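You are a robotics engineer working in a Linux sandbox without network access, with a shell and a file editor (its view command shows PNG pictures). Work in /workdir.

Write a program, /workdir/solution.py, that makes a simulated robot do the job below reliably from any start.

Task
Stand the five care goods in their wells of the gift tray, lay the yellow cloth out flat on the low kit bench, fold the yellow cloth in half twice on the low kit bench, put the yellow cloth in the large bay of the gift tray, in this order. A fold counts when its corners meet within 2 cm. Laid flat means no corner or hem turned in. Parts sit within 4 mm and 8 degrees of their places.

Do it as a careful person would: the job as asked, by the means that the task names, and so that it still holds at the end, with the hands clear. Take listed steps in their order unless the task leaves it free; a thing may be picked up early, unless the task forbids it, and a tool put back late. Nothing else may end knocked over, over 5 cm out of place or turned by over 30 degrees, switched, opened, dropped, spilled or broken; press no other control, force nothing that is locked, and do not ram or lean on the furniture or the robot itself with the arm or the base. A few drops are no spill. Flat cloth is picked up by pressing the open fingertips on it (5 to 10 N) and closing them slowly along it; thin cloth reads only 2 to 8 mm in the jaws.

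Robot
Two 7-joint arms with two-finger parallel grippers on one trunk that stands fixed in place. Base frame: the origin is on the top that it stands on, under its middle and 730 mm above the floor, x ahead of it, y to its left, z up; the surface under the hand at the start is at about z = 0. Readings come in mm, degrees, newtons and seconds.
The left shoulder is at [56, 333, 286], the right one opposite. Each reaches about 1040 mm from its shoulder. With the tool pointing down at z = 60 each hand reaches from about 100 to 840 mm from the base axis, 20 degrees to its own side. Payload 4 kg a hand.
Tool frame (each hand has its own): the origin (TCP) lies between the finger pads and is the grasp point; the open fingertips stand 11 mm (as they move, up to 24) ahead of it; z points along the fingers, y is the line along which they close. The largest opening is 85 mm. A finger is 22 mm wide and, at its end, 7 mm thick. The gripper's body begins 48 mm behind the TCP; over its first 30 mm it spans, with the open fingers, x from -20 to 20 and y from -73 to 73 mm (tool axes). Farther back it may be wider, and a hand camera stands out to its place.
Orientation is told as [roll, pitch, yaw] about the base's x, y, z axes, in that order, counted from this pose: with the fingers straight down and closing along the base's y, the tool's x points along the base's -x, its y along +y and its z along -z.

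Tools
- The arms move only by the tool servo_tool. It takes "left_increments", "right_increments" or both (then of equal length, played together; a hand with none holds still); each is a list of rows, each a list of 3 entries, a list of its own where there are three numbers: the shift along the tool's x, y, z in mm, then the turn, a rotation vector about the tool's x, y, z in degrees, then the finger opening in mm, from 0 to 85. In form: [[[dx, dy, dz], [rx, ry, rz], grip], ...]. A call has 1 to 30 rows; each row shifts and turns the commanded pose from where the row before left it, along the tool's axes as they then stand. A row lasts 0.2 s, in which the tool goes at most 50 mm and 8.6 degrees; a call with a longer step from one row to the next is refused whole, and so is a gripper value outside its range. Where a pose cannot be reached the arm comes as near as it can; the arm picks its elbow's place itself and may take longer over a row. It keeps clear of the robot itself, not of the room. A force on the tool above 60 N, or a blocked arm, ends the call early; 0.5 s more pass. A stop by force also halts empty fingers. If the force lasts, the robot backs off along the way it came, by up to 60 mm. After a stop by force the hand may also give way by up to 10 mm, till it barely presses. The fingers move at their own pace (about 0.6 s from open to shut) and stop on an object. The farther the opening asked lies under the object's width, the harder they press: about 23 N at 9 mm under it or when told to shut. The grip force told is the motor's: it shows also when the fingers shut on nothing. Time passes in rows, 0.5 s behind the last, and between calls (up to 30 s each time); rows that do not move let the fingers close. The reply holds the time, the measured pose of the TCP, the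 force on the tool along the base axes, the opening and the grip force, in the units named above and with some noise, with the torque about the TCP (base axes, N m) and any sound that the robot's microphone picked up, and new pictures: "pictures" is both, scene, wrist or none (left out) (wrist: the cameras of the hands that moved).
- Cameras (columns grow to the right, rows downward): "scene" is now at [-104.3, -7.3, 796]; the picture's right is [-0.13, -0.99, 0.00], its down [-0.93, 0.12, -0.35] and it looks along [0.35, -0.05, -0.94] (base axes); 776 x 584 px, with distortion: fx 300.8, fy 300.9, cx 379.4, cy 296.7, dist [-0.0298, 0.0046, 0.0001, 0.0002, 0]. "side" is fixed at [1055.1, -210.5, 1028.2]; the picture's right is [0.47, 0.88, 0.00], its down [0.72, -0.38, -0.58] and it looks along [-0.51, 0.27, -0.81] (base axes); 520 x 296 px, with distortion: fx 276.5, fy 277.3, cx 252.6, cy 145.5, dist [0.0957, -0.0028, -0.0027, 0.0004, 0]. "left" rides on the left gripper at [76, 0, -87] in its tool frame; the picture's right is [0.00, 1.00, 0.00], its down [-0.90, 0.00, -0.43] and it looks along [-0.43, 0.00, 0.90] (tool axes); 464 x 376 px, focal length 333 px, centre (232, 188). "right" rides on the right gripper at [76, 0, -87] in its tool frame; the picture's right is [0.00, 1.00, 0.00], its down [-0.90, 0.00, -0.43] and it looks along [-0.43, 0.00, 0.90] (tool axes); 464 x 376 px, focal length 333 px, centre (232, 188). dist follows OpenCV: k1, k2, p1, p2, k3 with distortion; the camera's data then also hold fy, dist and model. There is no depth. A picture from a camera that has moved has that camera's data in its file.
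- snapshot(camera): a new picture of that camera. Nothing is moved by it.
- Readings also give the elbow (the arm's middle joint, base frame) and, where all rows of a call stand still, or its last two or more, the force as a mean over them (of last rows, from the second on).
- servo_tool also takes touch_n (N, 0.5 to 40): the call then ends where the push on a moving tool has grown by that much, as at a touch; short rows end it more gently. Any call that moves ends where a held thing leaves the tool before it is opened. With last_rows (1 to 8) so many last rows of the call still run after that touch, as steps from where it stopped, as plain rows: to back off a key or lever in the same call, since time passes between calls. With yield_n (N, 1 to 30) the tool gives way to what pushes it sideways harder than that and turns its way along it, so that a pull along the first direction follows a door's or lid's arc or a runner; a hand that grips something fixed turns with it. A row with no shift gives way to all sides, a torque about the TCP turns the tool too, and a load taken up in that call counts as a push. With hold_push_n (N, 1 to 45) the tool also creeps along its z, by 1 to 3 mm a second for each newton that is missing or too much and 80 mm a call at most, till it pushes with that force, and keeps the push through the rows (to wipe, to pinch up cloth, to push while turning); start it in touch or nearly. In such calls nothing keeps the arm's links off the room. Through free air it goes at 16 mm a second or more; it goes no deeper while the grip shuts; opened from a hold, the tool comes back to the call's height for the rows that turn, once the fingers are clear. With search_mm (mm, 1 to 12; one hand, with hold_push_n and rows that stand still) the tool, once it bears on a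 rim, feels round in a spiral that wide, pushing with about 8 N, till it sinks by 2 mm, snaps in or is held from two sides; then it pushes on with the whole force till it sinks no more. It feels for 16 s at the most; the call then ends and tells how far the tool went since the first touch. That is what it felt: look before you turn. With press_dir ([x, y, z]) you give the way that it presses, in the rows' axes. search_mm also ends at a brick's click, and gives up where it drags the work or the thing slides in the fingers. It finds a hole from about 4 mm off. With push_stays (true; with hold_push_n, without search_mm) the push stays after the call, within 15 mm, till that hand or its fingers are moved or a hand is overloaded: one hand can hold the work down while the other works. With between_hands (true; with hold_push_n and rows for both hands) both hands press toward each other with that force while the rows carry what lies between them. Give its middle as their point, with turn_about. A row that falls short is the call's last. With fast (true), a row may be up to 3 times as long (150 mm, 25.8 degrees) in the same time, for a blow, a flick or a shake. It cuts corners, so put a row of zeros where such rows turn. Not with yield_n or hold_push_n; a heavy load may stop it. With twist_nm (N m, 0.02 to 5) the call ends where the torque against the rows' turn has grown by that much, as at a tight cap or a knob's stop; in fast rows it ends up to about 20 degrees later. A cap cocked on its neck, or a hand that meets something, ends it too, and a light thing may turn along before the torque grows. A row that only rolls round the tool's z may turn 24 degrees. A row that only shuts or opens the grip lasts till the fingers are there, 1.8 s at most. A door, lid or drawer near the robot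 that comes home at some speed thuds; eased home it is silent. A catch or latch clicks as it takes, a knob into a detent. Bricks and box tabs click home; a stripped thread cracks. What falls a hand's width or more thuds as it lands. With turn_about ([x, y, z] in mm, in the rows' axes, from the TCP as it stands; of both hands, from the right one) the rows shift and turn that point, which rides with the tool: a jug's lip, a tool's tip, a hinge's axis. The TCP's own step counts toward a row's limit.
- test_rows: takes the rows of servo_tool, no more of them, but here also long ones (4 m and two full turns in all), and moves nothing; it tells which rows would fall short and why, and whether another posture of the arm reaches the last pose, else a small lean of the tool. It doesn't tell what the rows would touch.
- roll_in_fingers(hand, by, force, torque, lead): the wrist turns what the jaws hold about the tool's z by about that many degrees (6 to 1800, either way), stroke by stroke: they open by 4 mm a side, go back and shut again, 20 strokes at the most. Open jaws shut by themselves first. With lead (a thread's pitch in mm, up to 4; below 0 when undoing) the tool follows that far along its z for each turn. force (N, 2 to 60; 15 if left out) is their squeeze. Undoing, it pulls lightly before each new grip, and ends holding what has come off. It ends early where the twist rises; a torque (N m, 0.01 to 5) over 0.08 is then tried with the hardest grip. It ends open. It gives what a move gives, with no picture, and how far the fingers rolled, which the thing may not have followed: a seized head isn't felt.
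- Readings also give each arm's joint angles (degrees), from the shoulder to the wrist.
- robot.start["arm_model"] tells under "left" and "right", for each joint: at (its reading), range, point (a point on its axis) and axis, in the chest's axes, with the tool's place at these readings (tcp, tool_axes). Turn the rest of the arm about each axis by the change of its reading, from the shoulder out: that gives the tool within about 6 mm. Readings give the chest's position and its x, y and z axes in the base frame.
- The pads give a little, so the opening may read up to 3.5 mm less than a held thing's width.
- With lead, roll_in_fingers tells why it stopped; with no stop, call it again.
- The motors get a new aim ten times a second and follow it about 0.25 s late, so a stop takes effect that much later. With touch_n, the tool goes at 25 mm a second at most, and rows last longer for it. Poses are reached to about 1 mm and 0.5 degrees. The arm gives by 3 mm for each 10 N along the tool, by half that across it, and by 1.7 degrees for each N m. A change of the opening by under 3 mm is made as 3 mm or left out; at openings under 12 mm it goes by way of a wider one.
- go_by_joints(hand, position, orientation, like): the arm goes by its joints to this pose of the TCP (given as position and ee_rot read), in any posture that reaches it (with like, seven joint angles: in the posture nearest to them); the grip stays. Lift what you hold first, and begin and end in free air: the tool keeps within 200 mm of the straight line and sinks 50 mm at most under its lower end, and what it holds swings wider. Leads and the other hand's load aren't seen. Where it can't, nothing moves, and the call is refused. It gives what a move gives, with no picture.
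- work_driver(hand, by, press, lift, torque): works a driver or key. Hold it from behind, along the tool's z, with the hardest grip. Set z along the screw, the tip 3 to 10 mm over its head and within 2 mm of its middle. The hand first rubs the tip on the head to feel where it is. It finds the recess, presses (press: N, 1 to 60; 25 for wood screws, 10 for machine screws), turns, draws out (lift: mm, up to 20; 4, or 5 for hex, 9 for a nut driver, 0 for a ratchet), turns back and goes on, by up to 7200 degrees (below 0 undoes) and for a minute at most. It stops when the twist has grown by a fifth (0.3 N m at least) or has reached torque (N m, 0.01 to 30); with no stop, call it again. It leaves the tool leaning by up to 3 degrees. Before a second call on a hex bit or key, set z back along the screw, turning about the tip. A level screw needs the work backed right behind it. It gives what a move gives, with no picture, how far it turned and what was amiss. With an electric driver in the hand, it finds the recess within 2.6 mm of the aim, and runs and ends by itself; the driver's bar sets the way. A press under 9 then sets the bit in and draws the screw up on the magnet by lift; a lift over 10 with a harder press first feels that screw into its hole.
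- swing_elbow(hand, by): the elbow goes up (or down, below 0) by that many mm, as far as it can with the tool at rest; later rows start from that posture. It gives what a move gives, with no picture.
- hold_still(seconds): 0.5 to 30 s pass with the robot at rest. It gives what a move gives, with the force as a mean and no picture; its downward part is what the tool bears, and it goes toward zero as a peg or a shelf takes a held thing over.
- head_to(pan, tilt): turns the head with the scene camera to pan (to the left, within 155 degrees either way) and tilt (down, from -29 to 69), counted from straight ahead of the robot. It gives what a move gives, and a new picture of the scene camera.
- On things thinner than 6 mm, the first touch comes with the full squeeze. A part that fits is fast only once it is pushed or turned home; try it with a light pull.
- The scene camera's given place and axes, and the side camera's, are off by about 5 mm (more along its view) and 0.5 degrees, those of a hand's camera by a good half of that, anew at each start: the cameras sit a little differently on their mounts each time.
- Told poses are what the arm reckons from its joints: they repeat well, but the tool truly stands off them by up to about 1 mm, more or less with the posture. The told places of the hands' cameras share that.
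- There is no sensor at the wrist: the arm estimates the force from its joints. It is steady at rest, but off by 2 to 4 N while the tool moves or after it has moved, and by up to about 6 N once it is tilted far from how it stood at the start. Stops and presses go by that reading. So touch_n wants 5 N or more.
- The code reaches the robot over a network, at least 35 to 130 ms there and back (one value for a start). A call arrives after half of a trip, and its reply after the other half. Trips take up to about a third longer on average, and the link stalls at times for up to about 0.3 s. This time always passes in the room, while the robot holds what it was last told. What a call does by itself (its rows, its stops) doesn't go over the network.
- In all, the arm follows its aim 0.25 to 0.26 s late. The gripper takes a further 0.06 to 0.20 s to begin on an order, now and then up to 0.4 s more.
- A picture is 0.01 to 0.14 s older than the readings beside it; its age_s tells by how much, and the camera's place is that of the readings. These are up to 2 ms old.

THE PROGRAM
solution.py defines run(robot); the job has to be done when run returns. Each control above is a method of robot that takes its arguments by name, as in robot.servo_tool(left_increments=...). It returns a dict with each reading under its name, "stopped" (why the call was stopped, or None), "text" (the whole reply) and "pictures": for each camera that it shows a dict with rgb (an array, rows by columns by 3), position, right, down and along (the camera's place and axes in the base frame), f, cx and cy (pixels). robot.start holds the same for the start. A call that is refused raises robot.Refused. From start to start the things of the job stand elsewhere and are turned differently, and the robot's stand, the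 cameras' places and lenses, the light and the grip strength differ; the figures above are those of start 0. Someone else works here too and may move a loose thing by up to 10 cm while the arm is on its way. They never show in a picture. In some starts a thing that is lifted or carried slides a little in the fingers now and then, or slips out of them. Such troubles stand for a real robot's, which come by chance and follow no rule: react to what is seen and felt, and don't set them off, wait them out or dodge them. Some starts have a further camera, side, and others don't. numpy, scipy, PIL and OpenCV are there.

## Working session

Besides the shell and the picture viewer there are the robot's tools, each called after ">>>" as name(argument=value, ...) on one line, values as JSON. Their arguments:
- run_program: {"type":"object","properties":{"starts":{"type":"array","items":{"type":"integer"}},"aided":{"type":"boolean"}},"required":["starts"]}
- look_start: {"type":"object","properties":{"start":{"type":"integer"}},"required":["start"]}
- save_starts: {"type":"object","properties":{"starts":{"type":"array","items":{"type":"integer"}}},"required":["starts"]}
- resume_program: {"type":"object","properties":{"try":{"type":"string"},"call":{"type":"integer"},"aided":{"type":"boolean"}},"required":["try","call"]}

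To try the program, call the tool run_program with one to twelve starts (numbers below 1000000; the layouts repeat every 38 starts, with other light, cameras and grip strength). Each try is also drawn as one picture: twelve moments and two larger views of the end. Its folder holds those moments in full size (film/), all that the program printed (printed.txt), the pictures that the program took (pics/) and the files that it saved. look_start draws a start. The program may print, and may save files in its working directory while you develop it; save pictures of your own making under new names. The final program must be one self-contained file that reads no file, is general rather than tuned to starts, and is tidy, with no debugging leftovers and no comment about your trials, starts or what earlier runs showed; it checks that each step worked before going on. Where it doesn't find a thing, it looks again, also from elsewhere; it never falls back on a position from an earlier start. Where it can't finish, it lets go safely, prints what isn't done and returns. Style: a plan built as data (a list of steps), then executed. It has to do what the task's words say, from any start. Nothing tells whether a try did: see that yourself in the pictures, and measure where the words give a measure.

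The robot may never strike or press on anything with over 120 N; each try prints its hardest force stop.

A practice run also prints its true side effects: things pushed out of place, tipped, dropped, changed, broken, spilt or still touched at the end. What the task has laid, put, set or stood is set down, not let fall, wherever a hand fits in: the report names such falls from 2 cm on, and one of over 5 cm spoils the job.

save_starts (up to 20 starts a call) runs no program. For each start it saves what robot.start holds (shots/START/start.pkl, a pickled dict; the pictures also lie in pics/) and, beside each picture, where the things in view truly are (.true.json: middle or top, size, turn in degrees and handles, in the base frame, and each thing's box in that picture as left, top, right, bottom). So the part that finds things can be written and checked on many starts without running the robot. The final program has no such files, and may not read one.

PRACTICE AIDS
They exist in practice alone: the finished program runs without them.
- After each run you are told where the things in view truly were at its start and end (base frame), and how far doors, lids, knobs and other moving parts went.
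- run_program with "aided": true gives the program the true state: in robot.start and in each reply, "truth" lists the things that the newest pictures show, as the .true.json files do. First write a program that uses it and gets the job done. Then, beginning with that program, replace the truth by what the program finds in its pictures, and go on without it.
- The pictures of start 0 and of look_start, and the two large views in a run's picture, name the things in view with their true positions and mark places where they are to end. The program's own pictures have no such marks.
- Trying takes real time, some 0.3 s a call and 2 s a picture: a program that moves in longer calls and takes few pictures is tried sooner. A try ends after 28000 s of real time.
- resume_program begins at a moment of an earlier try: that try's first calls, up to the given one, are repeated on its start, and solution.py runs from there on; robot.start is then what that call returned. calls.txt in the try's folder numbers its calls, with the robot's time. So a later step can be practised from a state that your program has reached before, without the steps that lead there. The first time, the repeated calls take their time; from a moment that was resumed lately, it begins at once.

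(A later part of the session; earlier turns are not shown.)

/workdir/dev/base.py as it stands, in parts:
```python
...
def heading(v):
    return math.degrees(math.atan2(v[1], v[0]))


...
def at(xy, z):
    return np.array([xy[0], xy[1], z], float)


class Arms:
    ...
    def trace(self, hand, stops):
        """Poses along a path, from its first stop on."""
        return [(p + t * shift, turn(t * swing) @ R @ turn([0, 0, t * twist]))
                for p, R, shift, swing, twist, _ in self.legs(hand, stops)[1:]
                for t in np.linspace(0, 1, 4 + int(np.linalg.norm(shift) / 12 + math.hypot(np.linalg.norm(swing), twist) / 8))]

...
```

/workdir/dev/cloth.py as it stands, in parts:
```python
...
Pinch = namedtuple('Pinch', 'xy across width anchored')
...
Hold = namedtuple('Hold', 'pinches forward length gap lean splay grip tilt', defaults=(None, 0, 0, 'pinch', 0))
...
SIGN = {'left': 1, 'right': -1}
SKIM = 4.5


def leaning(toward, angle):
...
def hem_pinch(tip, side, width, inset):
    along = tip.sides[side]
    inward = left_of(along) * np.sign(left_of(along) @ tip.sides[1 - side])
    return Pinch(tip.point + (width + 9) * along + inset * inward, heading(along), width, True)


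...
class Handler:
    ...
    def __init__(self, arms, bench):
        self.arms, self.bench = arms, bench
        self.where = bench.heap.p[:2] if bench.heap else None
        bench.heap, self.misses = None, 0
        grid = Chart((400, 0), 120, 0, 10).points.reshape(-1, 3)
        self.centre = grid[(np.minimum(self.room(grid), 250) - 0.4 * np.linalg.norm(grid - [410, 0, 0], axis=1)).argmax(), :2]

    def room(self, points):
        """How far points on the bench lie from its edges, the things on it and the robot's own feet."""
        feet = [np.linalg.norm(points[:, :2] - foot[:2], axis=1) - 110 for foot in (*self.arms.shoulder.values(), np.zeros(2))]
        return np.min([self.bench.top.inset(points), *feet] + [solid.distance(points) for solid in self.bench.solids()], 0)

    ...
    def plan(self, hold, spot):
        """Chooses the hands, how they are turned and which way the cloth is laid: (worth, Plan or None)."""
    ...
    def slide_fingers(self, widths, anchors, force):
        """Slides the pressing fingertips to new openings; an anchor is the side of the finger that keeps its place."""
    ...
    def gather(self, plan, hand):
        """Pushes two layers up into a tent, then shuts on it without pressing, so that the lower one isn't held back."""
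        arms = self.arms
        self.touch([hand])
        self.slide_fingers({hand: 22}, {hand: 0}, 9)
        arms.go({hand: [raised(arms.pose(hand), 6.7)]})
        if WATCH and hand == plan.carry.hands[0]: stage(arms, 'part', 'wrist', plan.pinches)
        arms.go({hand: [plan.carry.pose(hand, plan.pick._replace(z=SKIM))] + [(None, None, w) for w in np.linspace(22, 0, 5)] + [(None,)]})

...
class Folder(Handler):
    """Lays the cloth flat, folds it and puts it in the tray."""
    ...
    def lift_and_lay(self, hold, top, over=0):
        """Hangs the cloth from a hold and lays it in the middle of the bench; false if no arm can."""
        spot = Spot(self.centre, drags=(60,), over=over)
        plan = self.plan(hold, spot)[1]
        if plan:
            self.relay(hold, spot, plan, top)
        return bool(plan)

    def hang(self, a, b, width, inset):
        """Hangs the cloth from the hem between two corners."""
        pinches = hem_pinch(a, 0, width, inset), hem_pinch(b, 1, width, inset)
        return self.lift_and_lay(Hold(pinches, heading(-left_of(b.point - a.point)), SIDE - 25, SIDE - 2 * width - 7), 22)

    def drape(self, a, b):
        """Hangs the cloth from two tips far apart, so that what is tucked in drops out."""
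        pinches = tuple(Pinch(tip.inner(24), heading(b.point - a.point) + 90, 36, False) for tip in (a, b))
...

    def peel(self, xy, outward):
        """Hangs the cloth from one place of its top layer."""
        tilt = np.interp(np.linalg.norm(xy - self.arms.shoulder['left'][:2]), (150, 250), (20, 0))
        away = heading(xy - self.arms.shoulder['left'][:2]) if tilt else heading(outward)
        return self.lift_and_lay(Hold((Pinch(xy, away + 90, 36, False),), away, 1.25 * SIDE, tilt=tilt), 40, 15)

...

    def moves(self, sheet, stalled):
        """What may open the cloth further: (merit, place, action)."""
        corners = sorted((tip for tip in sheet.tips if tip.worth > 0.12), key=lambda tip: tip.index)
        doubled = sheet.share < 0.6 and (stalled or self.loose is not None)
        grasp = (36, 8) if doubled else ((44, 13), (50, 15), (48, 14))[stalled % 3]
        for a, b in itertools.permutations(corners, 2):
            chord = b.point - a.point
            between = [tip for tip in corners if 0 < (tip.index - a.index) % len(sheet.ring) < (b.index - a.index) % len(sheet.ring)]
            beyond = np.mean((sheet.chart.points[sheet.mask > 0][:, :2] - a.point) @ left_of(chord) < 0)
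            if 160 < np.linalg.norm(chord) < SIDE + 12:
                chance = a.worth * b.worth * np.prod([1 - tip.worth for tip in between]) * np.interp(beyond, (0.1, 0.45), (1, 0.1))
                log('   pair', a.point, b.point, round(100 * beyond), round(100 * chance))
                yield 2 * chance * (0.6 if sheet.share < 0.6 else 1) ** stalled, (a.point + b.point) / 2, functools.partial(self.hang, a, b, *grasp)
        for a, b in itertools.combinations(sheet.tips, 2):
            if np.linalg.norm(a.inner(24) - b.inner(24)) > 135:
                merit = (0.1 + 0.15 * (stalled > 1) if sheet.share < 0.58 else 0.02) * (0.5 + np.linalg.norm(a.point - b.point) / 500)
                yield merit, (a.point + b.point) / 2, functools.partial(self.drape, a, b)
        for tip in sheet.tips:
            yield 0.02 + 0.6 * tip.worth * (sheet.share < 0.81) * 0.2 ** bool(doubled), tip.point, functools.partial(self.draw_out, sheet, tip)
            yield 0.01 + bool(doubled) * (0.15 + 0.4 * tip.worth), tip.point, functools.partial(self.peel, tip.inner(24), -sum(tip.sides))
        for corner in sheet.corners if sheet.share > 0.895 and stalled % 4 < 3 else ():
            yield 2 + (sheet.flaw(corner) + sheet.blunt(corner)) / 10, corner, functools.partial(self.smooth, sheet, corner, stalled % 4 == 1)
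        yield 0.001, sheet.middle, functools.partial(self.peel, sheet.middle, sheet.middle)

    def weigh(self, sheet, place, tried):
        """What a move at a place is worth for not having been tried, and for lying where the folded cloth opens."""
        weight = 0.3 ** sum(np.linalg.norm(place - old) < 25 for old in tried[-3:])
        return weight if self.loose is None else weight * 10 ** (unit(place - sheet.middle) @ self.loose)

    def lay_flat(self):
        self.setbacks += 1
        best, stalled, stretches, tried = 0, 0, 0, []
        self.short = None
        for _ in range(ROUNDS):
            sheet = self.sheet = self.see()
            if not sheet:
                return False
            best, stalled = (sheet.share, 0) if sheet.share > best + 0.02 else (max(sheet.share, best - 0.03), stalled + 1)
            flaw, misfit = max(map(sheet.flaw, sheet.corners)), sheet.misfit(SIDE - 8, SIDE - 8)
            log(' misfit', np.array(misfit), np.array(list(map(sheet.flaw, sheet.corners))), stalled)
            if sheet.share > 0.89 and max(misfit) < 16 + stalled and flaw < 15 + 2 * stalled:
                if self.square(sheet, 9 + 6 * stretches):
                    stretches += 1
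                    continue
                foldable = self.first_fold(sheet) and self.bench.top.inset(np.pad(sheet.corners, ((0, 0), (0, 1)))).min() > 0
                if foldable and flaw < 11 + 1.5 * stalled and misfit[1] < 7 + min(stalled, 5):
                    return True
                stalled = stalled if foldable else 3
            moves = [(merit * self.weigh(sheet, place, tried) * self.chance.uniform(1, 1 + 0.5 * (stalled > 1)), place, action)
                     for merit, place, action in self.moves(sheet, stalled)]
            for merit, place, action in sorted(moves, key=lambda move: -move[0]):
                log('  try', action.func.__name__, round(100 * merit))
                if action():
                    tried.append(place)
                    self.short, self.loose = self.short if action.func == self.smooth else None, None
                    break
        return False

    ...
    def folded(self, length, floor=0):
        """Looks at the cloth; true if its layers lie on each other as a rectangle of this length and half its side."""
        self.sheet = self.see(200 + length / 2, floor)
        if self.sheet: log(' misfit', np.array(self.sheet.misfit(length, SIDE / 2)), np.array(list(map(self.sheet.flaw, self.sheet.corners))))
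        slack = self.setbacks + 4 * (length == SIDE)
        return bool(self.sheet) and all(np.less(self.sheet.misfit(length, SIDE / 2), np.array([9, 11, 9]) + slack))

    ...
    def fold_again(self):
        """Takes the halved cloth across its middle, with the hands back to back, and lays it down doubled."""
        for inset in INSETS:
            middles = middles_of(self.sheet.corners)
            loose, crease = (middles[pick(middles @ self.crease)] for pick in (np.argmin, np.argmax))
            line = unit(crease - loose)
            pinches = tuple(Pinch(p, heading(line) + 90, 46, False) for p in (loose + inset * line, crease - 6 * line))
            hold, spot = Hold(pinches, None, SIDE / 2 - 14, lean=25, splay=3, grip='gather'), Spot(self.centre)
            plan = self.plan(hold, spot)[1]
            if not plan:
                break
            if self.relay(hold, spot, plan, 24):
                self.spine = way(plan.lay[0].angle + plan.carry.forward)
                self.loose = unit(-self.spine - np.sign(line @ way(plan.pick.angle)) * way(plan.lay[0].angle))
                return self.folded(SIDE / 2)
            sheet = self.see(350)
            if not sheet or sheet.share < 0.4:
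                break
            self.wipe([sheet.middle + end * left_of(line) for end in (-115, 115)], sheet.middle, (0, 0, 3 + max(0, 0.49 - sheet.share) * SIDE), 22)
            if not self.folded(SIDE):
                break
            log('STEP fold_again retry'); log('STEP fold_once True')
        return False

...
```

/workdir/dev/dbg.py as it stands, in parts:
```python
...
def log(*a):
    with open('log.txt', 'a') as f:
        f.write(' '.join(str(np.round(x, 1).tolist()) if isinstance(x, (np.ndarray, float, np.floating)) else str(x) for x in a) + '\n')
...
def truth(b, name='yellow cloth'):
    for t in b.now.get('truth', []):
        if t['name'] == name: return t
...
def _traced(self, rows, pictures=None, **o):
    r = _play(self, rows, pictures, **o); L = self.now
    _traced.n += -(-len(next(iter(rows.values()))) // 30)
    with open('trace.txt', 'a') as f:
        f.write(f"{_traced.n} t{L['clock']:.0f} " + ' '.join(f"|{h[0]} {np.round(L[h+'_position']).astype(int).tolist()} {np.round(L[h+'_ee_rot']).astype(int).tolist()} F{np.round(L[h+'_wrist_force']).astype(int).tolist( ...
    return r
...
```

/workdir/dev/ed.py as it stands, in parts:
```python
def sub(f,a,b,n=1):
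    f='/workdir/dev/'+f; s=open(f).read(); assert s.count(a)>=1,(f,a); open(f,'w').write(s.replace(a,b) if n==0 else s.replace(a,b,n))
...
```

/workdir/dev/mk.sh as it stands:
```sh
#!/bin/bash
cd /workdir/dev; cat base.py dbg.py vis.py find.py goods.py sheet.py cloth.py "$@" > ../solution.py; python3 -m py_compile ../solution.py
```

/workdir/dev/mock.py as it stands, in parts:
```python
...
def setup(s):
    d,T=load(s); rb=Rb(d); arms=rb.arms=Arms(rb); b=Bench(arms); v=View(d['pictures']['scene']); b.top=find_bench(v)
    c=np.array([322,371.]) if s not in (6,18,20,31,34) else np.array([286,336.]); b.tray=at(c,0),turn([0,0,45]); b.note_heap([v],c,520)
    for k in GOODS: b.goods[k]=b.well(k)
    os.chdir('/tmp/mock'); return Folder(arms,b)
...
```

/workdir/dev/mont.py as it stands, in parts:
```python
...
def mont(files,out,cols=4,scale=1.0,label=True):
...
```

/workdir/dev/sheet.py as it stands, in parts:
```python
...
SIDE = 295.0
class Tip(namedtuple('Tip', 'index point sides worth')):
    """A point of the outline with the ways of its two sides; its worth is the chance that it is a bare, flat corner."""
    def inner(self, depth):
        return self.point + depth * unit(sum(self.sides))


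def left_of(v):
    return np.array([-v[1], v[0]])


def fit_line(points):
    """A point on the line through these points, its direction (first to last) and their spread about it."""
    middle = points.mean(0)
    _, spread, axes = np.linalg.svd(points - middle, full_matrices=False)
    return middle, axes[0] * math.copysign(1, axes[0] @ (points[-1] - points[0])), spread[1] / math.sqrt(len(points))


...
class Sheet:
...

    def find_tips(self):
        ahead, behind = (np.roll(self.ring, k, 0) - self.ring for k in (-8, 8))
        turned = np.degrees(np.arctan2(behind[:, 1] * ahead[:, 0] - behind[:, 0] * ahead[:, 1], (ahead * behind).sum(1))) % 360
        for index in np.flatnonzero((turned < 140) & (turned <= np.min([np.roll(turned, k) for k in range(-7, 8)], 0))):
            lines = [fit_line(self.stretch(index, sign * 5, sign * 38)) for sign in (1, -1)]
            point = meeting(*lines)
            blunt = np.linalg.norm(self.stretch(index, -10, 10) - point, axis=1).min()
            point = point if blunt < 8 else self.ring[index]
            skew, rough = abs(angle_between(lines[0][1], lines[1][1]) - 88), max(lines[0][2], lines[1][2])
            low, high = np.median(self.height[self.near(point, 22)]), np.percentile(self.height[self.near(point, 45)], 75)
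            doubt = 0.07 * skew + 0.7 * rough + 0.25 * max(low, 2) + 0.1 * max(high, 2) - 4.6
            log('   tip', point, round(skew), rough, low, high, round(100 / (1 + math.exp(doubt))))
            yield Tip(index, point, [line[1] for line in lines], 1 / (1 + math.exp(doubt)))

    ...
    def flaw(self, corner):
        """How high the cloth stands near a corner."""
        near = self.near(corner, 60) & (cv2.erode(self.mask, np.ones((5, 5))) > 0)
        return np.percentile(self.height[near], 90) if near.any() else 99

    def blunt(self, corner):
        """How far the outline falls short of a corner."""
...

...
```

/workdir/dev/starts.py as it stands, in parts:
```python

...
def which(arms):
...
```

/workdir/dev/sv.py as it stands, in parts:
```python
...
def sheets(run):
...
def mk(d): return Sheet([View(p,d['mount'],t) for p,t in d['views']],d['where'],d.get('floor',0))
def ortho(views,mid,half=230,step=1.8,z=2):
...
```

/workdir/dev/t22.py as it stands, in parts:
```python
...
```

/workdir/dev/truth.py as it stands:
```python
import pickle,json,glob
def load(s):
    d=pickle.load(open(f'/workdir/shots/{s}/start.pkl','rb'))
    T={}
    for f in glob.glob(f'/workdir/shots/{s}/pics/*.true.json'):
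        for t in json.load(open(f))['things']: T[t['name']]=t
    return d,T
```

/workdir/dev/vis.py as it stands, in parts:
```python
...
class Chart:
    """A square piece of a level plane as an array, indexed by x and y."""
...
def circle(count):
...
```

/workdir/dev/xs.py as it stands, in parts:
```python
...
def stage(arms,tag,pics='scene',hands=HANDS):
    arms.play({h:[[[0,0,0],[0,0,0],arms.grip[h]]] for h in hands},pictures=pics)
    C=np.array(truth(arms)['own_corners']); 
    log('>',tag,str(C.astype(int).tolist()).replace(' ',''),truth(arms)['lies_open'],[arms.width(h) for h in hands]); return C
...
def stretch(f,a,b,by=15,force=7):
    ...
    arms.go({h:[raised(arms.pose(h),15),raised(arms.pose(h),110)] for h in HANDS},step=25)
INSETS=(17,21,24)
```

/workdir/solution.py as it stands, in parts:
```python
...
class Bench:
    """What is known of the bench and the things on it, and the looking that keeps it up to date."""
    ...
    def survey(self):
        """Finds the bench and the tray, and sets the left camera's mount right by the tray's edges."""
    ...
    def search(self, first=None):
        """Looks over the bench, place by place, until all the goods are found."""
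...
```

View /workdir/dev/b.png

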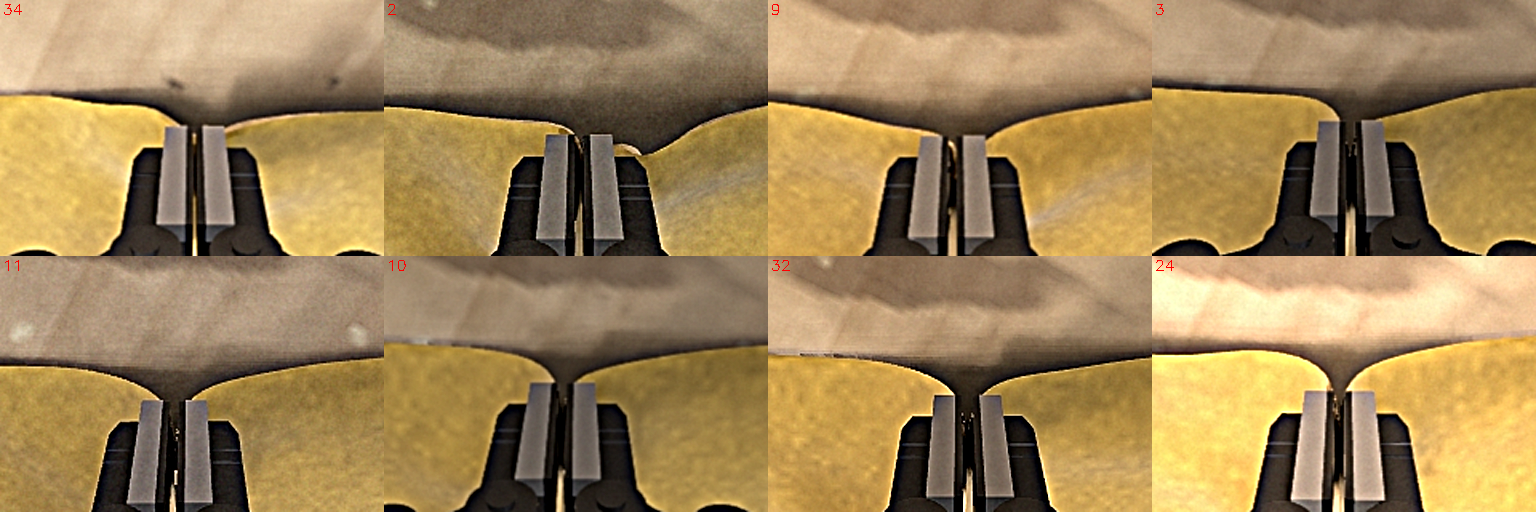

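View /workdir/dev/a.png

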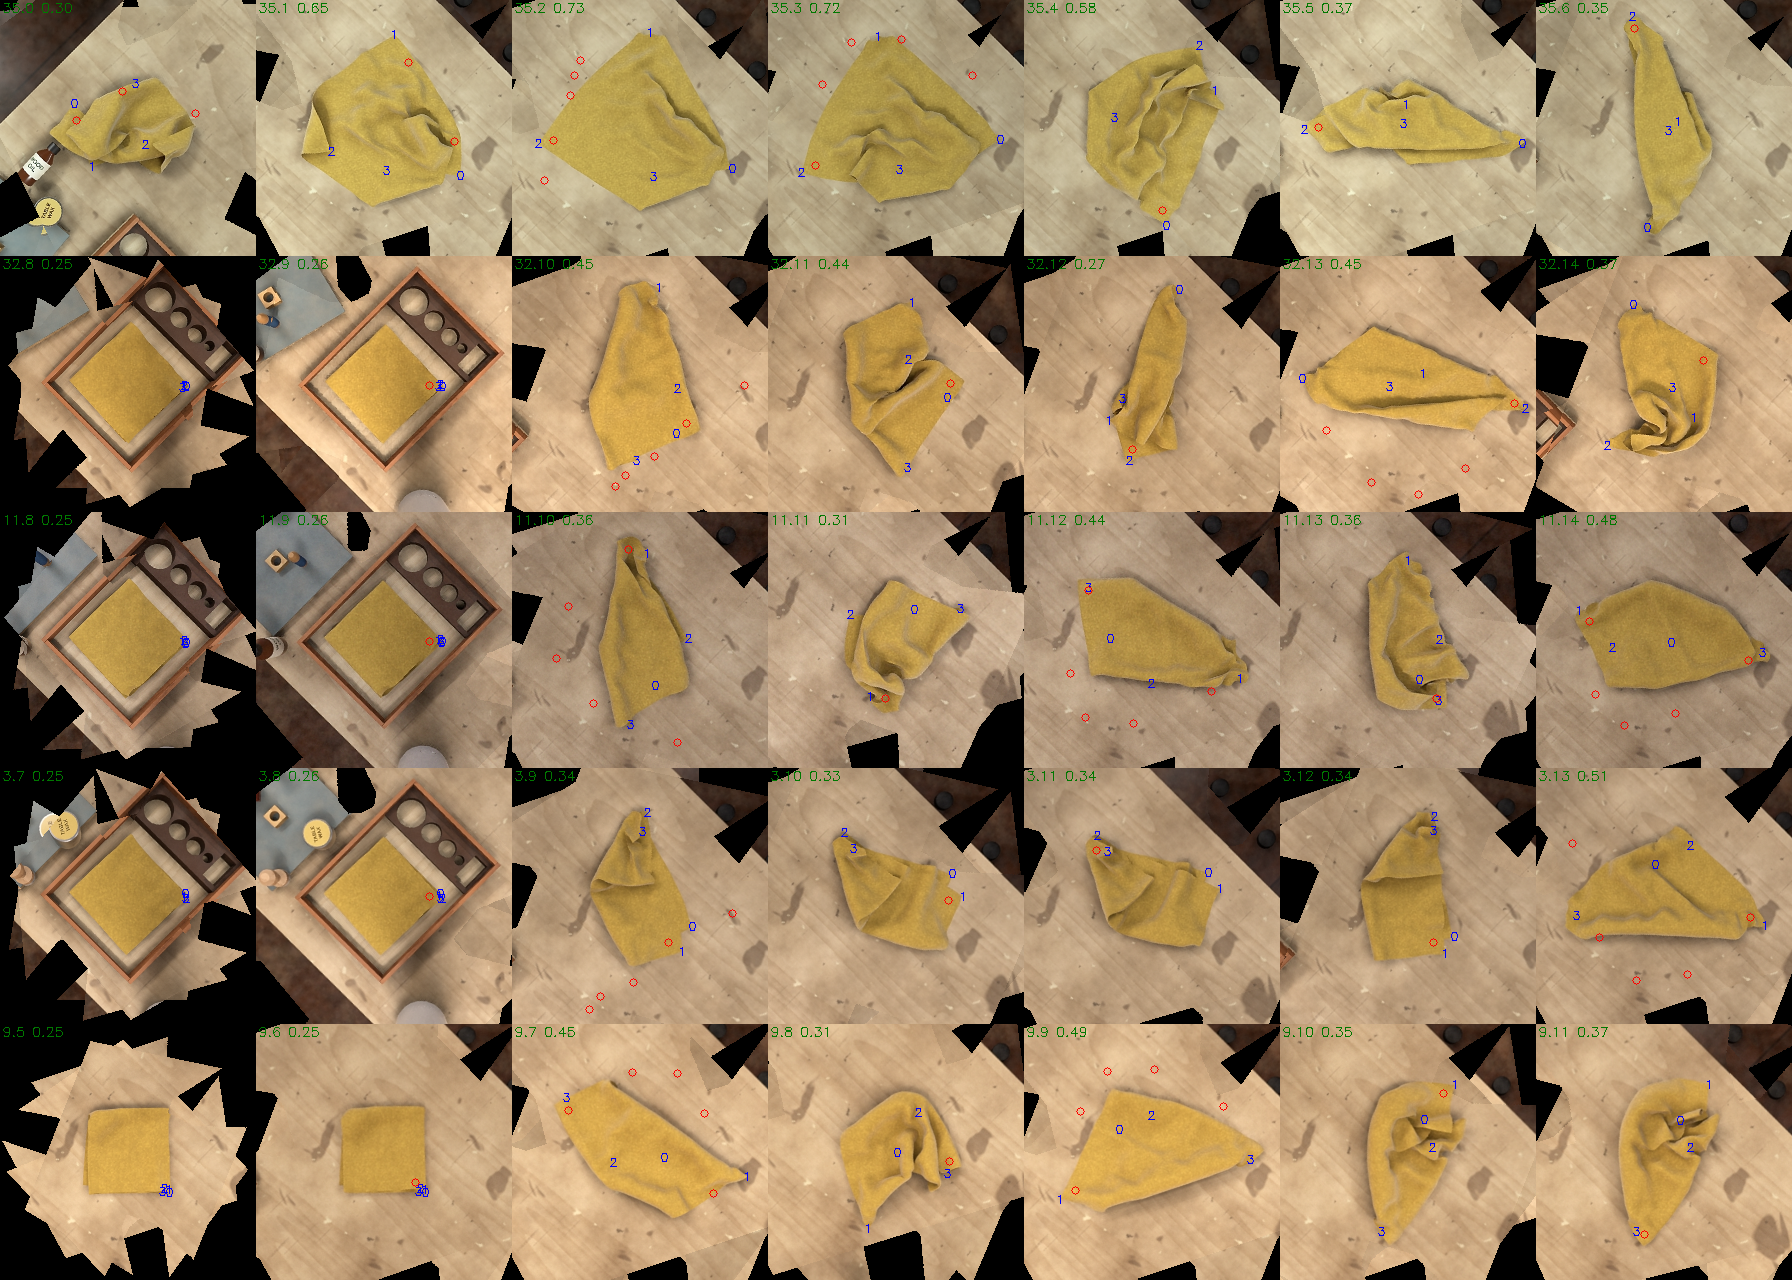

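```bash
cd /workdir/dev
cat > t47.py <<'E'
# every hang: share before/after, chord, gap reached, readings
import sys,re,glob,ast,numpy as np
for run in [r for n in sys.argv[1:] for r in sorted(glob.glob(f'/workdir/runs/{n}_start*'))]:
    R=open(run+'/log.txt').read().split('\nSHEET ')[1:]; T=open(run+'/trace.txt').read()
    for a,b in zip(R,R[1:]):
        t=re.findall(r'  try (\w+)',a)
        if not t or t[-1]!='hang' or int(a.split()[0])>70: continue
        H=np.array(ast.literal_eval(re.findall(r'HOLD 1 (.*)',a)[-1])); up=re.findall(r'  up .*',a); ld=re.findall(r'  laid .*',a)
        if not up: print(run[-9:],a.split()[0],'missed'); continue
        P=np.array([ast.literal_eval(x) for x in re.findall(r'\|[lr] (\[.*?\])',up[0])])
        C=np.array(ast.literal_eval(re.search(r'\[\[.*?\]\]',a).group(0)))[:,:2]; d=np.linalg.norm(H[:,None]-C,axis=-1)
        print(run.split('/')[-1][1:].replace('_start','.').ljust(6),a.split()[0],'->',b.split()[0],'d',round(np.linalg.norm(H[0]-H[1])),'gap',round(np.linalg.norm(P[0]-P[1])),*re.findall(r' w(\S+)',up[0]),'|',*re.findall(r' w(\S+)',ld[0]),'touch' if 'touch' in up[0] else '','corners',d.argmin(1).tolist(),d.min(1).round().astype(int).tolist())
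E
python3 t47.py 030 029
```

```text
30.10  43 -> 88 d 173 gap 200 2.5 2.2 | 2.5 2.2  corners [2, 3] [56, 53]
30.11  70 -> 95 d 186 gap 200 2.0 2.0 | 2.0 2.0  corners [3, 0] [56, 54]
30.2   27 -> 50 d 215 gap 216 1.9 2.2 | 1.9 2.2  corners [2, 0] [46, 48]
30.2   50 -> 73 d 170 gap 188 2.2 1.9 | 3.0 1.9  corners [0, 1] [56, 55]
30.20  40 -> 95 d 166 gap 200 2.0 2.0 | 2.0 2.0  corners [0, 1] [56, 56]
30.24  35 -> 43 d 164 gap 199 10.4 2.1 | 10.4 2.1  corners [0, 2] [86, 57]
30.24  37 -> 79 d 159 gap 214 2.1 2.1 | 2.1 2.1  corners [3, 0] [48, 45]
30.24  34 -> 49 d 130 gap 216 2.1 1.5 | 2.1 1.5  corners [3, 1] [16, 91]
30.3   36 -> 80 d 148 gap 173 1.9 3.1 | 1.9 3.1  corners [1, 2] [46, 6]
30.32  42 -> 96 d 177 gap 213 2.0 2.0 | 2.0 2.0  corners [0, 1] [46, 47]
30.33  35 -> 40 d 131 gap 215 2.3 2.1 | 2.3 2.1  corners [3, 1] [46, 47]
30.35  64 -> 72 d 164 gap 183 3.1 2.1 | 3.1 2.1  corners [0, 1] [63, 55]
30.6   30 -> 58 d 153 gap 197 2.5 2.2 | 2.5 1.4  corners [3, 0] [56, 55]
30.6   58 -> 93 d 191 gap 199 2.2 2.2 | 2.2 2.2  corners [3, 0] [55, 53]
30.9   29 -> 39 d 142 gap 215 2.3 2.3 | 2.3 2.3  corners [3, 1] [51, 47]
29.13  48 -> 96 d 203 gap 211 2.4 2.0 | 2.4 2.0  corners [1, 3] [42, 45]
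29.13  67 -> 93 d 172 gap 198 2.0 2.0 | 2.0 2.0  corners [0, 1] [55, 53]
29.15  60 -> 93 d 177 gap 199 1.9 2.4 | 1.9 2.4  corners [0, 1] [56, 55]
29.15  43 -> 96 d 161 gap 211 2.4 2.4 | 2.4 2.4  corners [1, 0] [51, 46]
29.15  42 -> 45 d 168 gap 212 1.9 2.7 | 1.9 2.7  corners [0, 1] [140, 140]
29.15  45 -> 45 d 182 gap 199 3.2 3.2 | 3.2 3.2  corners [2, 0] [48, 55]
29.15  45 -> 45 d 191 gap 212 2.7 1.9 | 2.7 1.9  corners [2, 0] [48, 40]
29.15  56 -> 92 d 182 gap 198 2.4 1.9 | 2.4 1.9  corners [1, 0] [48, 51]
29.16  41 -> 93 d 178 gap 199 1.9 2.4 | 1.9 2.4  corners [2, 3] [56, 54]
29.16  41 -> 41 d 162 gap 212 1.9 2.4 | 1.9 2.4  corners [1, 2] [39, 48]
29.16  41 -> 74 d 154 gap 171 1.9 1.9 | 2.4 1.9  corners [1, 3] [57, 59]
29.16  47 -> 97 d 196 gap 211 1.9 1.9 | 1.9 1.9  corners [0, 1] [47, 48]
29.19  49 -> 47 d 203 gap 211 2.1 2.1 | 2.1 2.1  corners [3, 1] [139, 139]
29.19  47 -> 46 d 176 gap 192 2.3 2.3 | 2.3 2.3  corners [1, 3] [41, 59]
29.21  69 -> 94 d 181 gap 198 2.0 2.0 | 2.0 2.0  corners [3, 2] [57, 56]
29.23  41 -> 92 d 177 gap 198 2.0 2.0 | 2.0 2.0  corners [2, 3] [55, 54]
29.23  29 -> 65 d 165 gap 212 2.0 2.0 | 2.0 2.0  corners [2, 1] [61, 52]
29.24  37 -> 37 d 193 gap 200 3.6 2.1 | 3.6 2.1  corners [1, 2] [55, 57]
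29.24  49 -> 49 d 168 gap 190 2.1 2.1 | 2.1 2.1  corners [3, 0] [11, 55]
29.26  40 -> 94 d 175 gap 194 2.0 2.0 | 2.0 2.0  corners [2, 3] [56, 54]
29.26  49 -> 97 d 202 gap 212 2.0 2.0 | 2.0 2.0  corners [3, 1] [47, 43]
29.26  48 -> 49 d 199 gap 212 2.0 2.0 | 2.0 2.0  corners [3, 1] [140, 129]
29.26  49 -> 47 d 174 gap 189 3.6 2.8 | 3.6 2.8  corners [3, 1] [128, 117]
29.28  42 -> 47 d 146 gap 211 2.7 2.4 | 2.7 2.4  corners [1, 0] [136, 139]
29.28  47 -> 44 d 191 gap 200 4.1 1.9 | 4.1 1.9  corners [2, 3] [110, 138]
29.28  63 -> 91 d 174 gap 200 10.8 1.9 | 10.8 1.9  corners [2, 3] [53, 57]
29.29  66 -> 88 d 176 gap 200 1.9 1.5 | 1.9 1.9  corners [1, 0] [55, 56]
29.31  57 -> 87 d 183 gap 199 2.1 2.4 | 2.1 2.4  corners [3, 0] [56, 55]
29.31  48 -> 93 d 208 gap 212 2.4 2.1 | 2.4 2.1  corners [3, 1] [41, 37]
29.31  31 -> 84 d 168 gap 199 2.4 3.3 | 2.4 3.3  corners [0, 1] [50, 56]
```

```bash
cd /workdir/dev; for s in 20 24 6 3 32; do echo == $s; awk '/STEP fold_again/{p=1} /STEP pack/{exit} p&&/^>|^SHEET|misfit|wipe/' ../runs/030_start$s/log.txt | cut -c1-150; done; grep -B3 "STEP fold_again" ../runs/030_start{9,2}/log.txt | cut -c1-200
```

```text
== 20
> z40 [[373,57,1],[381,59,1],[372,57,2],[372,50,2]] 0.2 [4.5]
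> up [[145,307,105],[149,306,108],[106,301,119],[123,299,111]] 0.1 [4.0]
> laid [[160,354,7],[180,344,7],[162,354,8],[165,350,8]] 0.3 [4.0]
SHEET 24 [263.5, 358.2] ([[159, 354, 7], [180, 344, 7], [162, 354, 8], [164, 350, 8]], 0.26)
 misfit [5.3, 4.8, 2.5] [11.0, 5.1, 9.3, 10.0]
  plan wipe 5.0
SHEET 24 [262.9, 358.3] ([[158, 356, 7], [180, 344, 7], [160, 355, 8], [163, 352, 8]], 0.26)
 misfit [6.7, 4.4, 2.5] [8.4, 5.0, 8.9, 10.0]
== 24
> z40 [[353,-106,3],[350,-102,4],[356,-107,5],[361,-110,1]] 0.2 [3.2]
> up [[249,249,111],[235,255,107],[222,237,117],[255,285,108]] 0.1 [2.9]
> laid [[301,293,8],[293,296,10],[305,295,11],[306,299,7]] 0.2 [2.9]
SHEET 25 [300.4, 396.7] ([[301, 293, 8], [293, 296, 10], [305, 295, 11], [306, 299, 7]], 0.26)
 misfit [8.8, 7.2, 4.5] [44.9, 7.9, 9.3, 9.1]
  plan wipe 8.7
SHEET 25 [300.3, 396.8] ([[301, 293, 8], [293, 296, 9], [305, 294, 10], [306, 299, 7]], 0.27)
 misfit [8.1, 7.5, 5.0] [21.1, 7.8, 9.0, 8.9]
== 6
> z40 [[361,-122,1],[354,-119,1],[347,-122,1],[351,-119,13]] 0.2 [2.5]
> up [[208,236,111],[201,238,108],[206,232,107],[194,223,113]] 0.1 [2.5]
> laid [[259,272,7],[262,267,7],[266,259,8],[264,264,18]] 0.2 [2.5]
SHEET 24 [265.8, 365.0] ([[259, 272, 7], [262, 267, 7], [266, 259, 8], [264, 264, 18]], 0.26)
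 misfit [2.6, 3.8, 1.3] [8.3, 6.7, 9.0, 9.4]
  plan wipe 10.8
SHEET 24 [265.8, 365.3] ([[259, 273, 7], [262, 267, 7], [266, 260, 8], [265, 264, 17]], 0.26)
 misfit [2.2, 4.0, 1.3] [8.4, 6.1, 8.6, 8.8]
== 3
> z40 [[352,-108,1],[347,-101,2],[341,-109,4],[344,-110,5]] 0.2 [5.2]
> up [[250,267,110],[241,263,110],[238,255,107],[226,258,111]] 0.1 [5.2]
> laid [[299,295,7],[294,297,7],[290,293,10],[291,296,11]] 0.2 [5.2]
SHEET 24 [295.6, 398.5] ([[299, 295, 7], [294, 297, 7], [290, 293, 10], [291, 295, 11]], 0.26)
 misfit [4.5, 3.0, 2.2] [4.7, 5.8, 9.3, 7.8]
  plan wipe 9.8
SHEET 24 [295.7, 398.4] ([[300, 295, 7], [295, 297, 7], [290, 293, 10], [291, 295, 11]], 0.26)
 misfit [4.5, 2.9, 2.0] [5.1, 6.0, 9.1, 8.2]
== 32
> z40 [[354,-111,1],[360,-112,5],[361,-109,1],[357,-101,1]] 0.2 [4.4]
> up [[240,257,105],[239,256,113],[251,280,107],[242,280,108]] 0.1 [4.1]
> laid [[292,294,8],[294,297,11],[295,297,7],[291,300,8]] 0.2 [4.1]
SHEET 24 [297.6, 399.7] ([[292, 294, 8], [294, 297, 11], [295, 297, 7], [291, 300, 8]], 0.26)
 misfit [3.0, 2.9, 1.2] [5.4, 7.3, 10.0, 9.2]
  plan wipe 9.9
SHEET 25 [297.8, 399.5] ([[292, 294, 8], [294, 297, 11], [295, 297, 7], [291, 300, 7]], 0.26)
 misfit [2.5, 2.5, 1.2] [6.3, 7.8, 10.3, 9.9]
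../runs/030_start9/log.txt-   tip [332.2, 38.2] 27 2.0 5.7 6.0 33
../runs/030_start9/log.txt-SHEET 25 [407.5, -28.0] ([[334, -104, 3], [339, -104, 6], [341, -95, 3], [336, -90, 4]], 0.27)
../runs/030_start9/log.txt- misfit [7.4, 10.8, 9.1] [7.4, 8.8, 11.7, 21.3]
../runs/030_start9/log.txt:STEP fold_again False 294.2 92
--
../runs/030_start2/log.txt-   tip [344.9, 6.6] 69 1.9 7.0 9.8 1
../runs/030_start2/log.txt-SHEET 25 [419.9, -33.3] ([[345, -104, 1], [362, -113, 3], [354, -101, 1], [349, -94, 3]], 0.27)
../runs/030_start2/log.txt- misfit [12.2, 11.6, 8.7] [17.0, 8.8, 11.6, 20.7]
../runs/030_start2/log.txt:STEP fold_again False 526.1 181
```

```bash
cd /workdir/dev; awk '/STEP lay_flat/{p=1} /STEP pack/{exit} p&&/plan|HOLD|STEP|SHEET/' ../runs/030_start20/log.txt | cut -c1-150 | head -30; grep -h "  plan \['" ../runs/030_start*/log.txt | grep -E " (7[0-9]) [0-9]+ -?90$" | sort | uniq -c
```

```text
STEP lay_flat True 176.3 56
  plan 0 None
  plan 0 None
  plan 265.1 [['right', 'left'], 122, 165, 90.0, 60]
  plan 0 None
 HOLD 1 [[510.0, -133.0], [371.0, 92.0]]
  plan ['right', 'left'] 122 165 90.0
SHEET 49 [426.4, -29.3] ([[589, 2, 1], [587, 3, 3], [301, 81, 1], [303, 76, 1]], 0.52)
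STEP fold_once True 219.1 72
  plan 1391.0 [['left', 'right'], 74, 90, -90, 150]
 HOLD 1 [[442.0, 26.0], [408.0, -93.0]]
  plan ['left', 'right'] 74 90 -90
SHEET 25 [436.6, -16.0] ([[362, 56, 1], [371, 59, 1], [361, 57, 2], [361, 50, 2]], 0.27)
STEP fold_again True 290.6 101
  plan 368.0 [['left'], 1, 45, 0.0, 62]
 HOLD 1 [[492.0, -14.0]]
  plan ['left'] 1 45 0.0
SHEET 24 [263.5, 358.2] ([[159, 354, 7], [180, 344, 7], [162, 354, 8], [164, 350, 8]], 0.26)
 HOLD 1 [[160.0, 353.0]]
  plan wipe 5.0
SHEET 24 [262.9, 358.3] ([[158, 356, 7], [180, 344, 7], [160, 355, 8], [163, 352, 8]], 0.26)
      1   plan ['left', 'right'] 74 90 -90
      8   plan ['right', 'left'] 74 90 -90
      4   plan ['right', 'left'] 75 90 -90
      1   plan ['right', 'left'] 76 90 -90
      1   plan ['right', 'left'] 77 90 -90
```

```bash
cd /workdir/dev; export OMP_NUM_THREADS=1; cat > t48.py <<'E'
from mock import *
sv.log=lambda *a:0
out=[]
for s in range(38):
    F=setup(s); T=F.bench.top
    out.append(f"{s}:{F.centre.astype(int).tolist()} r{int(F.room(at(F.centre,0)[None])[0])} {np.round(T.p[:2]).astype(int).tolist()}{np.round(2*T.half[:2] if hasattr(T,'half') else T.size[:2]).astype(int).tolist()}".replace(', ',','))
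print(' '.join(out))
E
python3 t48.py; grep -n "def find_bench" -A22 find.py; grep -n "class Solid" -A22 *.py | head -40
```

```text
0:[390,-50] r247 [314,91][1205,802] 1:[400,-40] r241 [303,85][1205,803] 2:[410,-30] r233 [305,95][1208,799] 3:[400,-30] r231 [296,94][1184,789] 4:[400,-40] r241 [307,91][1208,805] 5:[410,-30] r233 [308,97][1205,793] 6:[400,-50] r227 [265,57][1196,798] 7:[380,-50] r246 [310,96][1205,798] 8:[400,-40] r241 [313,97][1224,809] 9:[400,-30] r231 [295,94][1190,792] 10:[400,-30] r231 [303,99][1193,790] 11:[390,-50] r246 [303,82][1207,803] 12:[400,-40] r241 [311,91][1201,798] 13:[400,-50] r250 [325,90][1218,810] 14:[400,-40] r241 [296,76][1184,798] 15:[390,-40] r237 [304,102][1205,798] 16:[390,-50] r247 [312,91][1209,806] 17:[400,-40] r241 [313,93][1196,798] 18:[400,-60] r236 [280,58][1213,811] 19:[390,-40] r237 [299,100][1213,802] 20:[430,-20] r214 [264,70][1205,793] 21:[400,-40] r241 [316,102][1222,806] 22:[390,-50] r249 [311,83][1194,808] 23:[390,-50] r247 [309,88][1209,806] 24:[410,-30] r233 [310,99][1201,793] 25:[410,-30] r233 [304,97][1202,796] 26:[410,-30] r233 [295,87][1196,798] 27:[380,-50] r245 [304,99][1213,808] 28:[410,-30] r233 [296,85][1188,793] 29:[400,-40] r241 [314,94][1192,798] 30:[410,-30] r233 [296,88][1192,798] 31:[430,-30] r223 [271,63][1213,806] 32:[410,-30] r233 [300,91][1201,798] 33:[410,-30] r233 [309,97][1192,791] 34:[410,-40] r222 [257,55][1201,798] 35:[410,-30] r233 [295,84][1192,793] 36:[400,-40] r240 [313,97][1210,799] 37:[400,-40] r241 [305,85][1203,803]
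143:def find_bench(scene):
144-    """The bench that the robot stands on, as a solid."""
145-    chart = Chart((250, 0), 900, 0, 6)
146-    mask = chart.paint([scene], lambda v: sum(v.colour(c) for c in ('bench', 'bay')) * (v.tint[..., 0] > -0.4))[0] > 0.5
147-    patch = largest_patch(cv2.morphologyEx(mask.astype(np.uint8), cv2.MORPH_OPEN, np.ones((5, 5))))
148-    centre, size, yaw = cv2.minAreaRect(chart.place(patch).astype(np.float32))
149-    return Solid(at(centre, -400), turn([0, 0, yaw]), (*size, 800))
vis.py:226:class Solid:
vis.py-227-    """A box or an upright cylinder in its own frame, to keep clear of."""
vis.py-228-
vis.py-229-    def __init__(self, p, R, size, round=False):
vis.py-230-        self.p, self.R, self.half, self.round = np.asarray(p, float), R, np.array(size) / 2, round
vis.py-231-
vis.py-232-    def distance(self, points):
vis.py-233-        q = np.abs((points - self.p) @ self.R)
vis.py-234-        if self.round:
vis.py-235-            q[..., 0], q[..., 1] = np.hypot(q[..., 0], q[..., 1]), 0
vis.py-236-        q -= self.half
vis.py-237-        return np.linalg.norm(np.maximum(q, 0), axis=-1) + np.minimum(q.max(-1), 0)
vis.py-238-
vis.py-239-    def inset(self, points):
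vis.py-240-        """How far points lie inside a level box, seen from above."""
vis.py-241-        return (self.half[:2] - np.abs((np.asarray(points)[..., :2] - self.p[:2]) @ self.R[:2, :2])).min(-1)
vis.py-242-
vis.py-243-
vis.py-244-class Heap:
vis.py-245-    """The crumpled cloth, to keep clear of."""
vis.py-246-
vis.py-247-    def __init__(self, chart, mask):
vis.py-248-        mask = mask.astype(np.uint8)
```

```bash
cd /workdir/dev; export OMP_NUM_THREADS=1; cat > e2.py <<'E'
from ed import *
f='cloth.py'
sub(f,"(np.minimum(self.room(grid), 250) - 0.4 * np.linalg.norm(grid - [410, 0, 0], axis=1))","(np.minimum(self.room(grid), 230) - 0.6 * np.linalg.norm(grid - BOTH_HANDS, axis=1))")
sub(f,"grid = Chart((400, 0), 120, 0, 10)","grid = Chart(BOTH_HANDS[:2], 120, 0, 5)")
sub(f,"SKIM = 4.5\n","SKIM = 4.5\nBOTH_HANDS = np.array([395.0, -45.0, 0.0])\n")
between(f,"    def hang(self","    def peel(",'''    def hang(self, a, b, width, inset):
        """Hangs the cloth from its edge between two tips and draws that taut, so that what is tucked in drops out."""
        pinches = hem_pinch(a, 0, width, inset), hem_pinch(b, 1, width, inset)
        gap = max(SIDE - 2 * width - 7, np.linalg.norm(pinches[0].xy - pinches[1].xy))
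        return self.lift_and_lay(Hold(pinches, heading(-left_of(b.point - a.point)), SIDE - 25, gap), 22)

''')
between(f,"    def moves(self","    def weigh(",'''    def moves(self, sheet, stalled, tows):
        """What may open the cloth further: (merit, place, action)."""
        doubled = sheet.share < 0.6 and (stalled or self.loose is not None)
        grasp = ((38, 8), (36, 5), (42, 11))[stalled % 3] if doubled else ((44, 13), (50, 15), (48, 14))[stalled % 3]
        cloth, count = sheet.chart.points[sheet.mask > 0][:, :2], len(sheet.ring)
        pairs = list(itertools.permutations(sheet.tips, 2))
        pairs += [(tip, sheet.tip_at(tip.index + sign * int(255 / sheet.STEP)))[::sign] for tip in sheet.tips for sign in (1, -1)]
        for a, b in pairs:
            chord = b.point - a.point
            between = [tip for tip in sheet.tips if 0 < (tip.index - a.index) % count < (b.index - a.index) % count]
            chance = ((0.15 + a.worth) * (0.15 + b.worth) * np.prod([1 - tip.worth for tip in between])
                      * np.interp(np.mean((cloth - a.point) @ left_of(chord) < 0), (0.1, 0.45), (1, 0.1))
                      * np.interp(np.linalg.norm(chord), (150, 170, SIDE + 10, SIDE + 30), (0, 1, 1, 0.15)))
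            if chance > 0.01:
                log('   pair', a.point, b.point, round(100 * chance))
                yield 1.6 * chance, (a.point + b.point) / 2, functools.partial(self.hang, a, b, *grasp)
        for tip in sheet.tips:
            yield 0.01 + (0.04 + 0.6 * tip.worth) * (tows > 0 and sheet.share < 0.55), tip.point, functools.partial(self.draw_out, sheet, tip)
            merit = (0.012 + 0.01 * tip.worth) * (100 if stalled % 6 == 5 and sheet.share < 0.85 else 1)
            yield merit, tip.point, functools.partial(self.peel, tip.inner(24), -sum(tip.sides))
        for corner in sheet.corners if sheet.share > 0.895 and stalled % 4 < 3 else ():
            yield 2 + (sheet.flaw(corner) + sheet.blunt(corner)) / 10, corner, functools.partial(self.smooth, sheet, corner, stalled % 4 == 1)
        yield 0.001, sheet.middle, functools.partial(self.peel, sheet.middle, sheet.middle)

''')
sub(f,"best, stalled, stretches, tried = 0, 0, 0, []","best, stalled, stretches, tows, tried = 0, 0, 0, 0 if self.setbacks else 2, []")
sub(f,"self.moves(sheet, stalled)]","self.moves(sheet, stalled, tows)]")
sub(f,"                    tried.append(place)\n","                    tried.append(place)\n                    tows -= action.func == self.draw_out\n")
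sub(f,"np.array([9, 11, 9]) + slack","np.array([11, 16, 13]) + slack")
sub(f,"self.slide_fingers({hand: 22}, {hand: 0}, 9)","part = plan.pinches[hand].width - 23\n        self.slide_fingers({hand: part}, {hand: 0}, 9)")
sub(f,"np.linspace(22, 0, 5)","np.linspace(part, 0, 5)")
sub(f,"for inset in INSETS:","for inset, width in INSETS:")
sub(f,"pinches = tuple(Pinch(p, heading(line) + 90, 46, False) for p in (loose + inset * line, crease - 6 * line))",
      "pinches = Pinch(loose + inset * line - left_of(line), heading(line) + 90, width, False), Pinch(crease - 8 * line, heading(line) + 90, 45, False)")
sub('sheet.py','''    def find_tips(self):''','''    def tip_at(self, index):
        index %= len(self.ring)
        return Tip(index, self.ring[index], [fit_line(self.stretch(index, sign * 5, sign * 60))[1] for sign in (1, -1)], 0)

    def find_tips(self):''')
sub('xs.py','INSETS=(17,21,24)','INSETS=((12,42),(8,39),(16,45))')
E
python3 e2.py; cat > x7.py <<'E'
def run(robot):
    global WATCH,INSETS,ROUNDS
    arms=Arms(robot); k=[33,34,2,24,35,20,9,4,5,7,25,1].index(which(arms))
    INSETS=[((12,42),(8,39),(16,45)),((10,40),(14,44),(8,38))][k%2]; log('V',INSETS[0])
    bench=Bench(arms); bench.survey(); f=Folder(arms,bench); out=[]
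    steps=(f.lay_flat,f.fold_once,f.fold_again,f.pack); i=0
    while f.setbacks<1 or i==0:
        WATCH=i>1; step=steps[i]; ROUNDS=13 if f.setbacks<0 else max(4,min(10,int((680-arms.now['clock'])/36)))
        ok=step(); log('STEP',step.__name__,ok,arms.now['clock'],_traced.n)
        t=truth(arms)
        if t:
            C=np.array(t['own_corners']); D=np.sort(np.linalg.norm(C[:,None]-C,axis=-1),axis=1)
            out.append(f"{'LABP'[i]}{round(D[:,1 if i==1 else 3].max()) if i else int(arms.now['clock'])}{'' if ok else '!'}")
        if i==0 and (not ok or f.setbacks): break
        i=(i+1)%4 if ok else 0
    print(*out)
E
./mk.sh xs.py starts.py x7.py; python3 t22.py | grep -c True; cat > t37.py <<'E'
from mock import *
sv.stage=lambda *a:np.zeros((4,3)); sv.show=lambda *a:0
sv.WATCH=False; sv.ROUNDS=1; ims=[]
cases=[('030_start35',k,0) for k in (1,2,3,4,5)]+[('030_start32',k,1) for k in (9,10,11,12,13,14)]+[('030_start11',k,1) for k in (10,11,12,13,14)]+[('030_start9',k,1) for k in (6,7,9)]+[('030_start3',9,1),('030_start3',13,1)]
for run,i,sb in cases:
    L=[]; sv.log=lambda *a:L.append(a)
    F=setup(0); d=sheets(run)[i]; sh=mk(d); F.see=lambda *a:sh; F.setbacks=sb-1
    t=time.time(); F.lay_flat(); im,px=ortho(sh.views,sh.middle)
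    H=[a for a in L if a[0]==' HOLD']; T=[a for a in L if a[0]=='  try']
    for p in H[-1][2]: cv2.circle(im,px(np.array(p)),4,(0,0,255),1)
    for k,c in enumerate(d['truth']['own_corners']): cv2.putText(im,str(k),tuple(np.add(px(np.array(c)),(-4,4)).tolist()),0,.4,(255,0,0),1)
    cv2.putText(im,f"{run[9:]}.{i} {T[-1][1]} {T[-1][2]} n{len(T)} {time.time()-t:.0f}s",(2,12),0,.45,(0,120,0),1); ims.append(im)
mont(ims,'/workdir/dev/a.png',7)
E
python3 t37.py
```

```text
8
```

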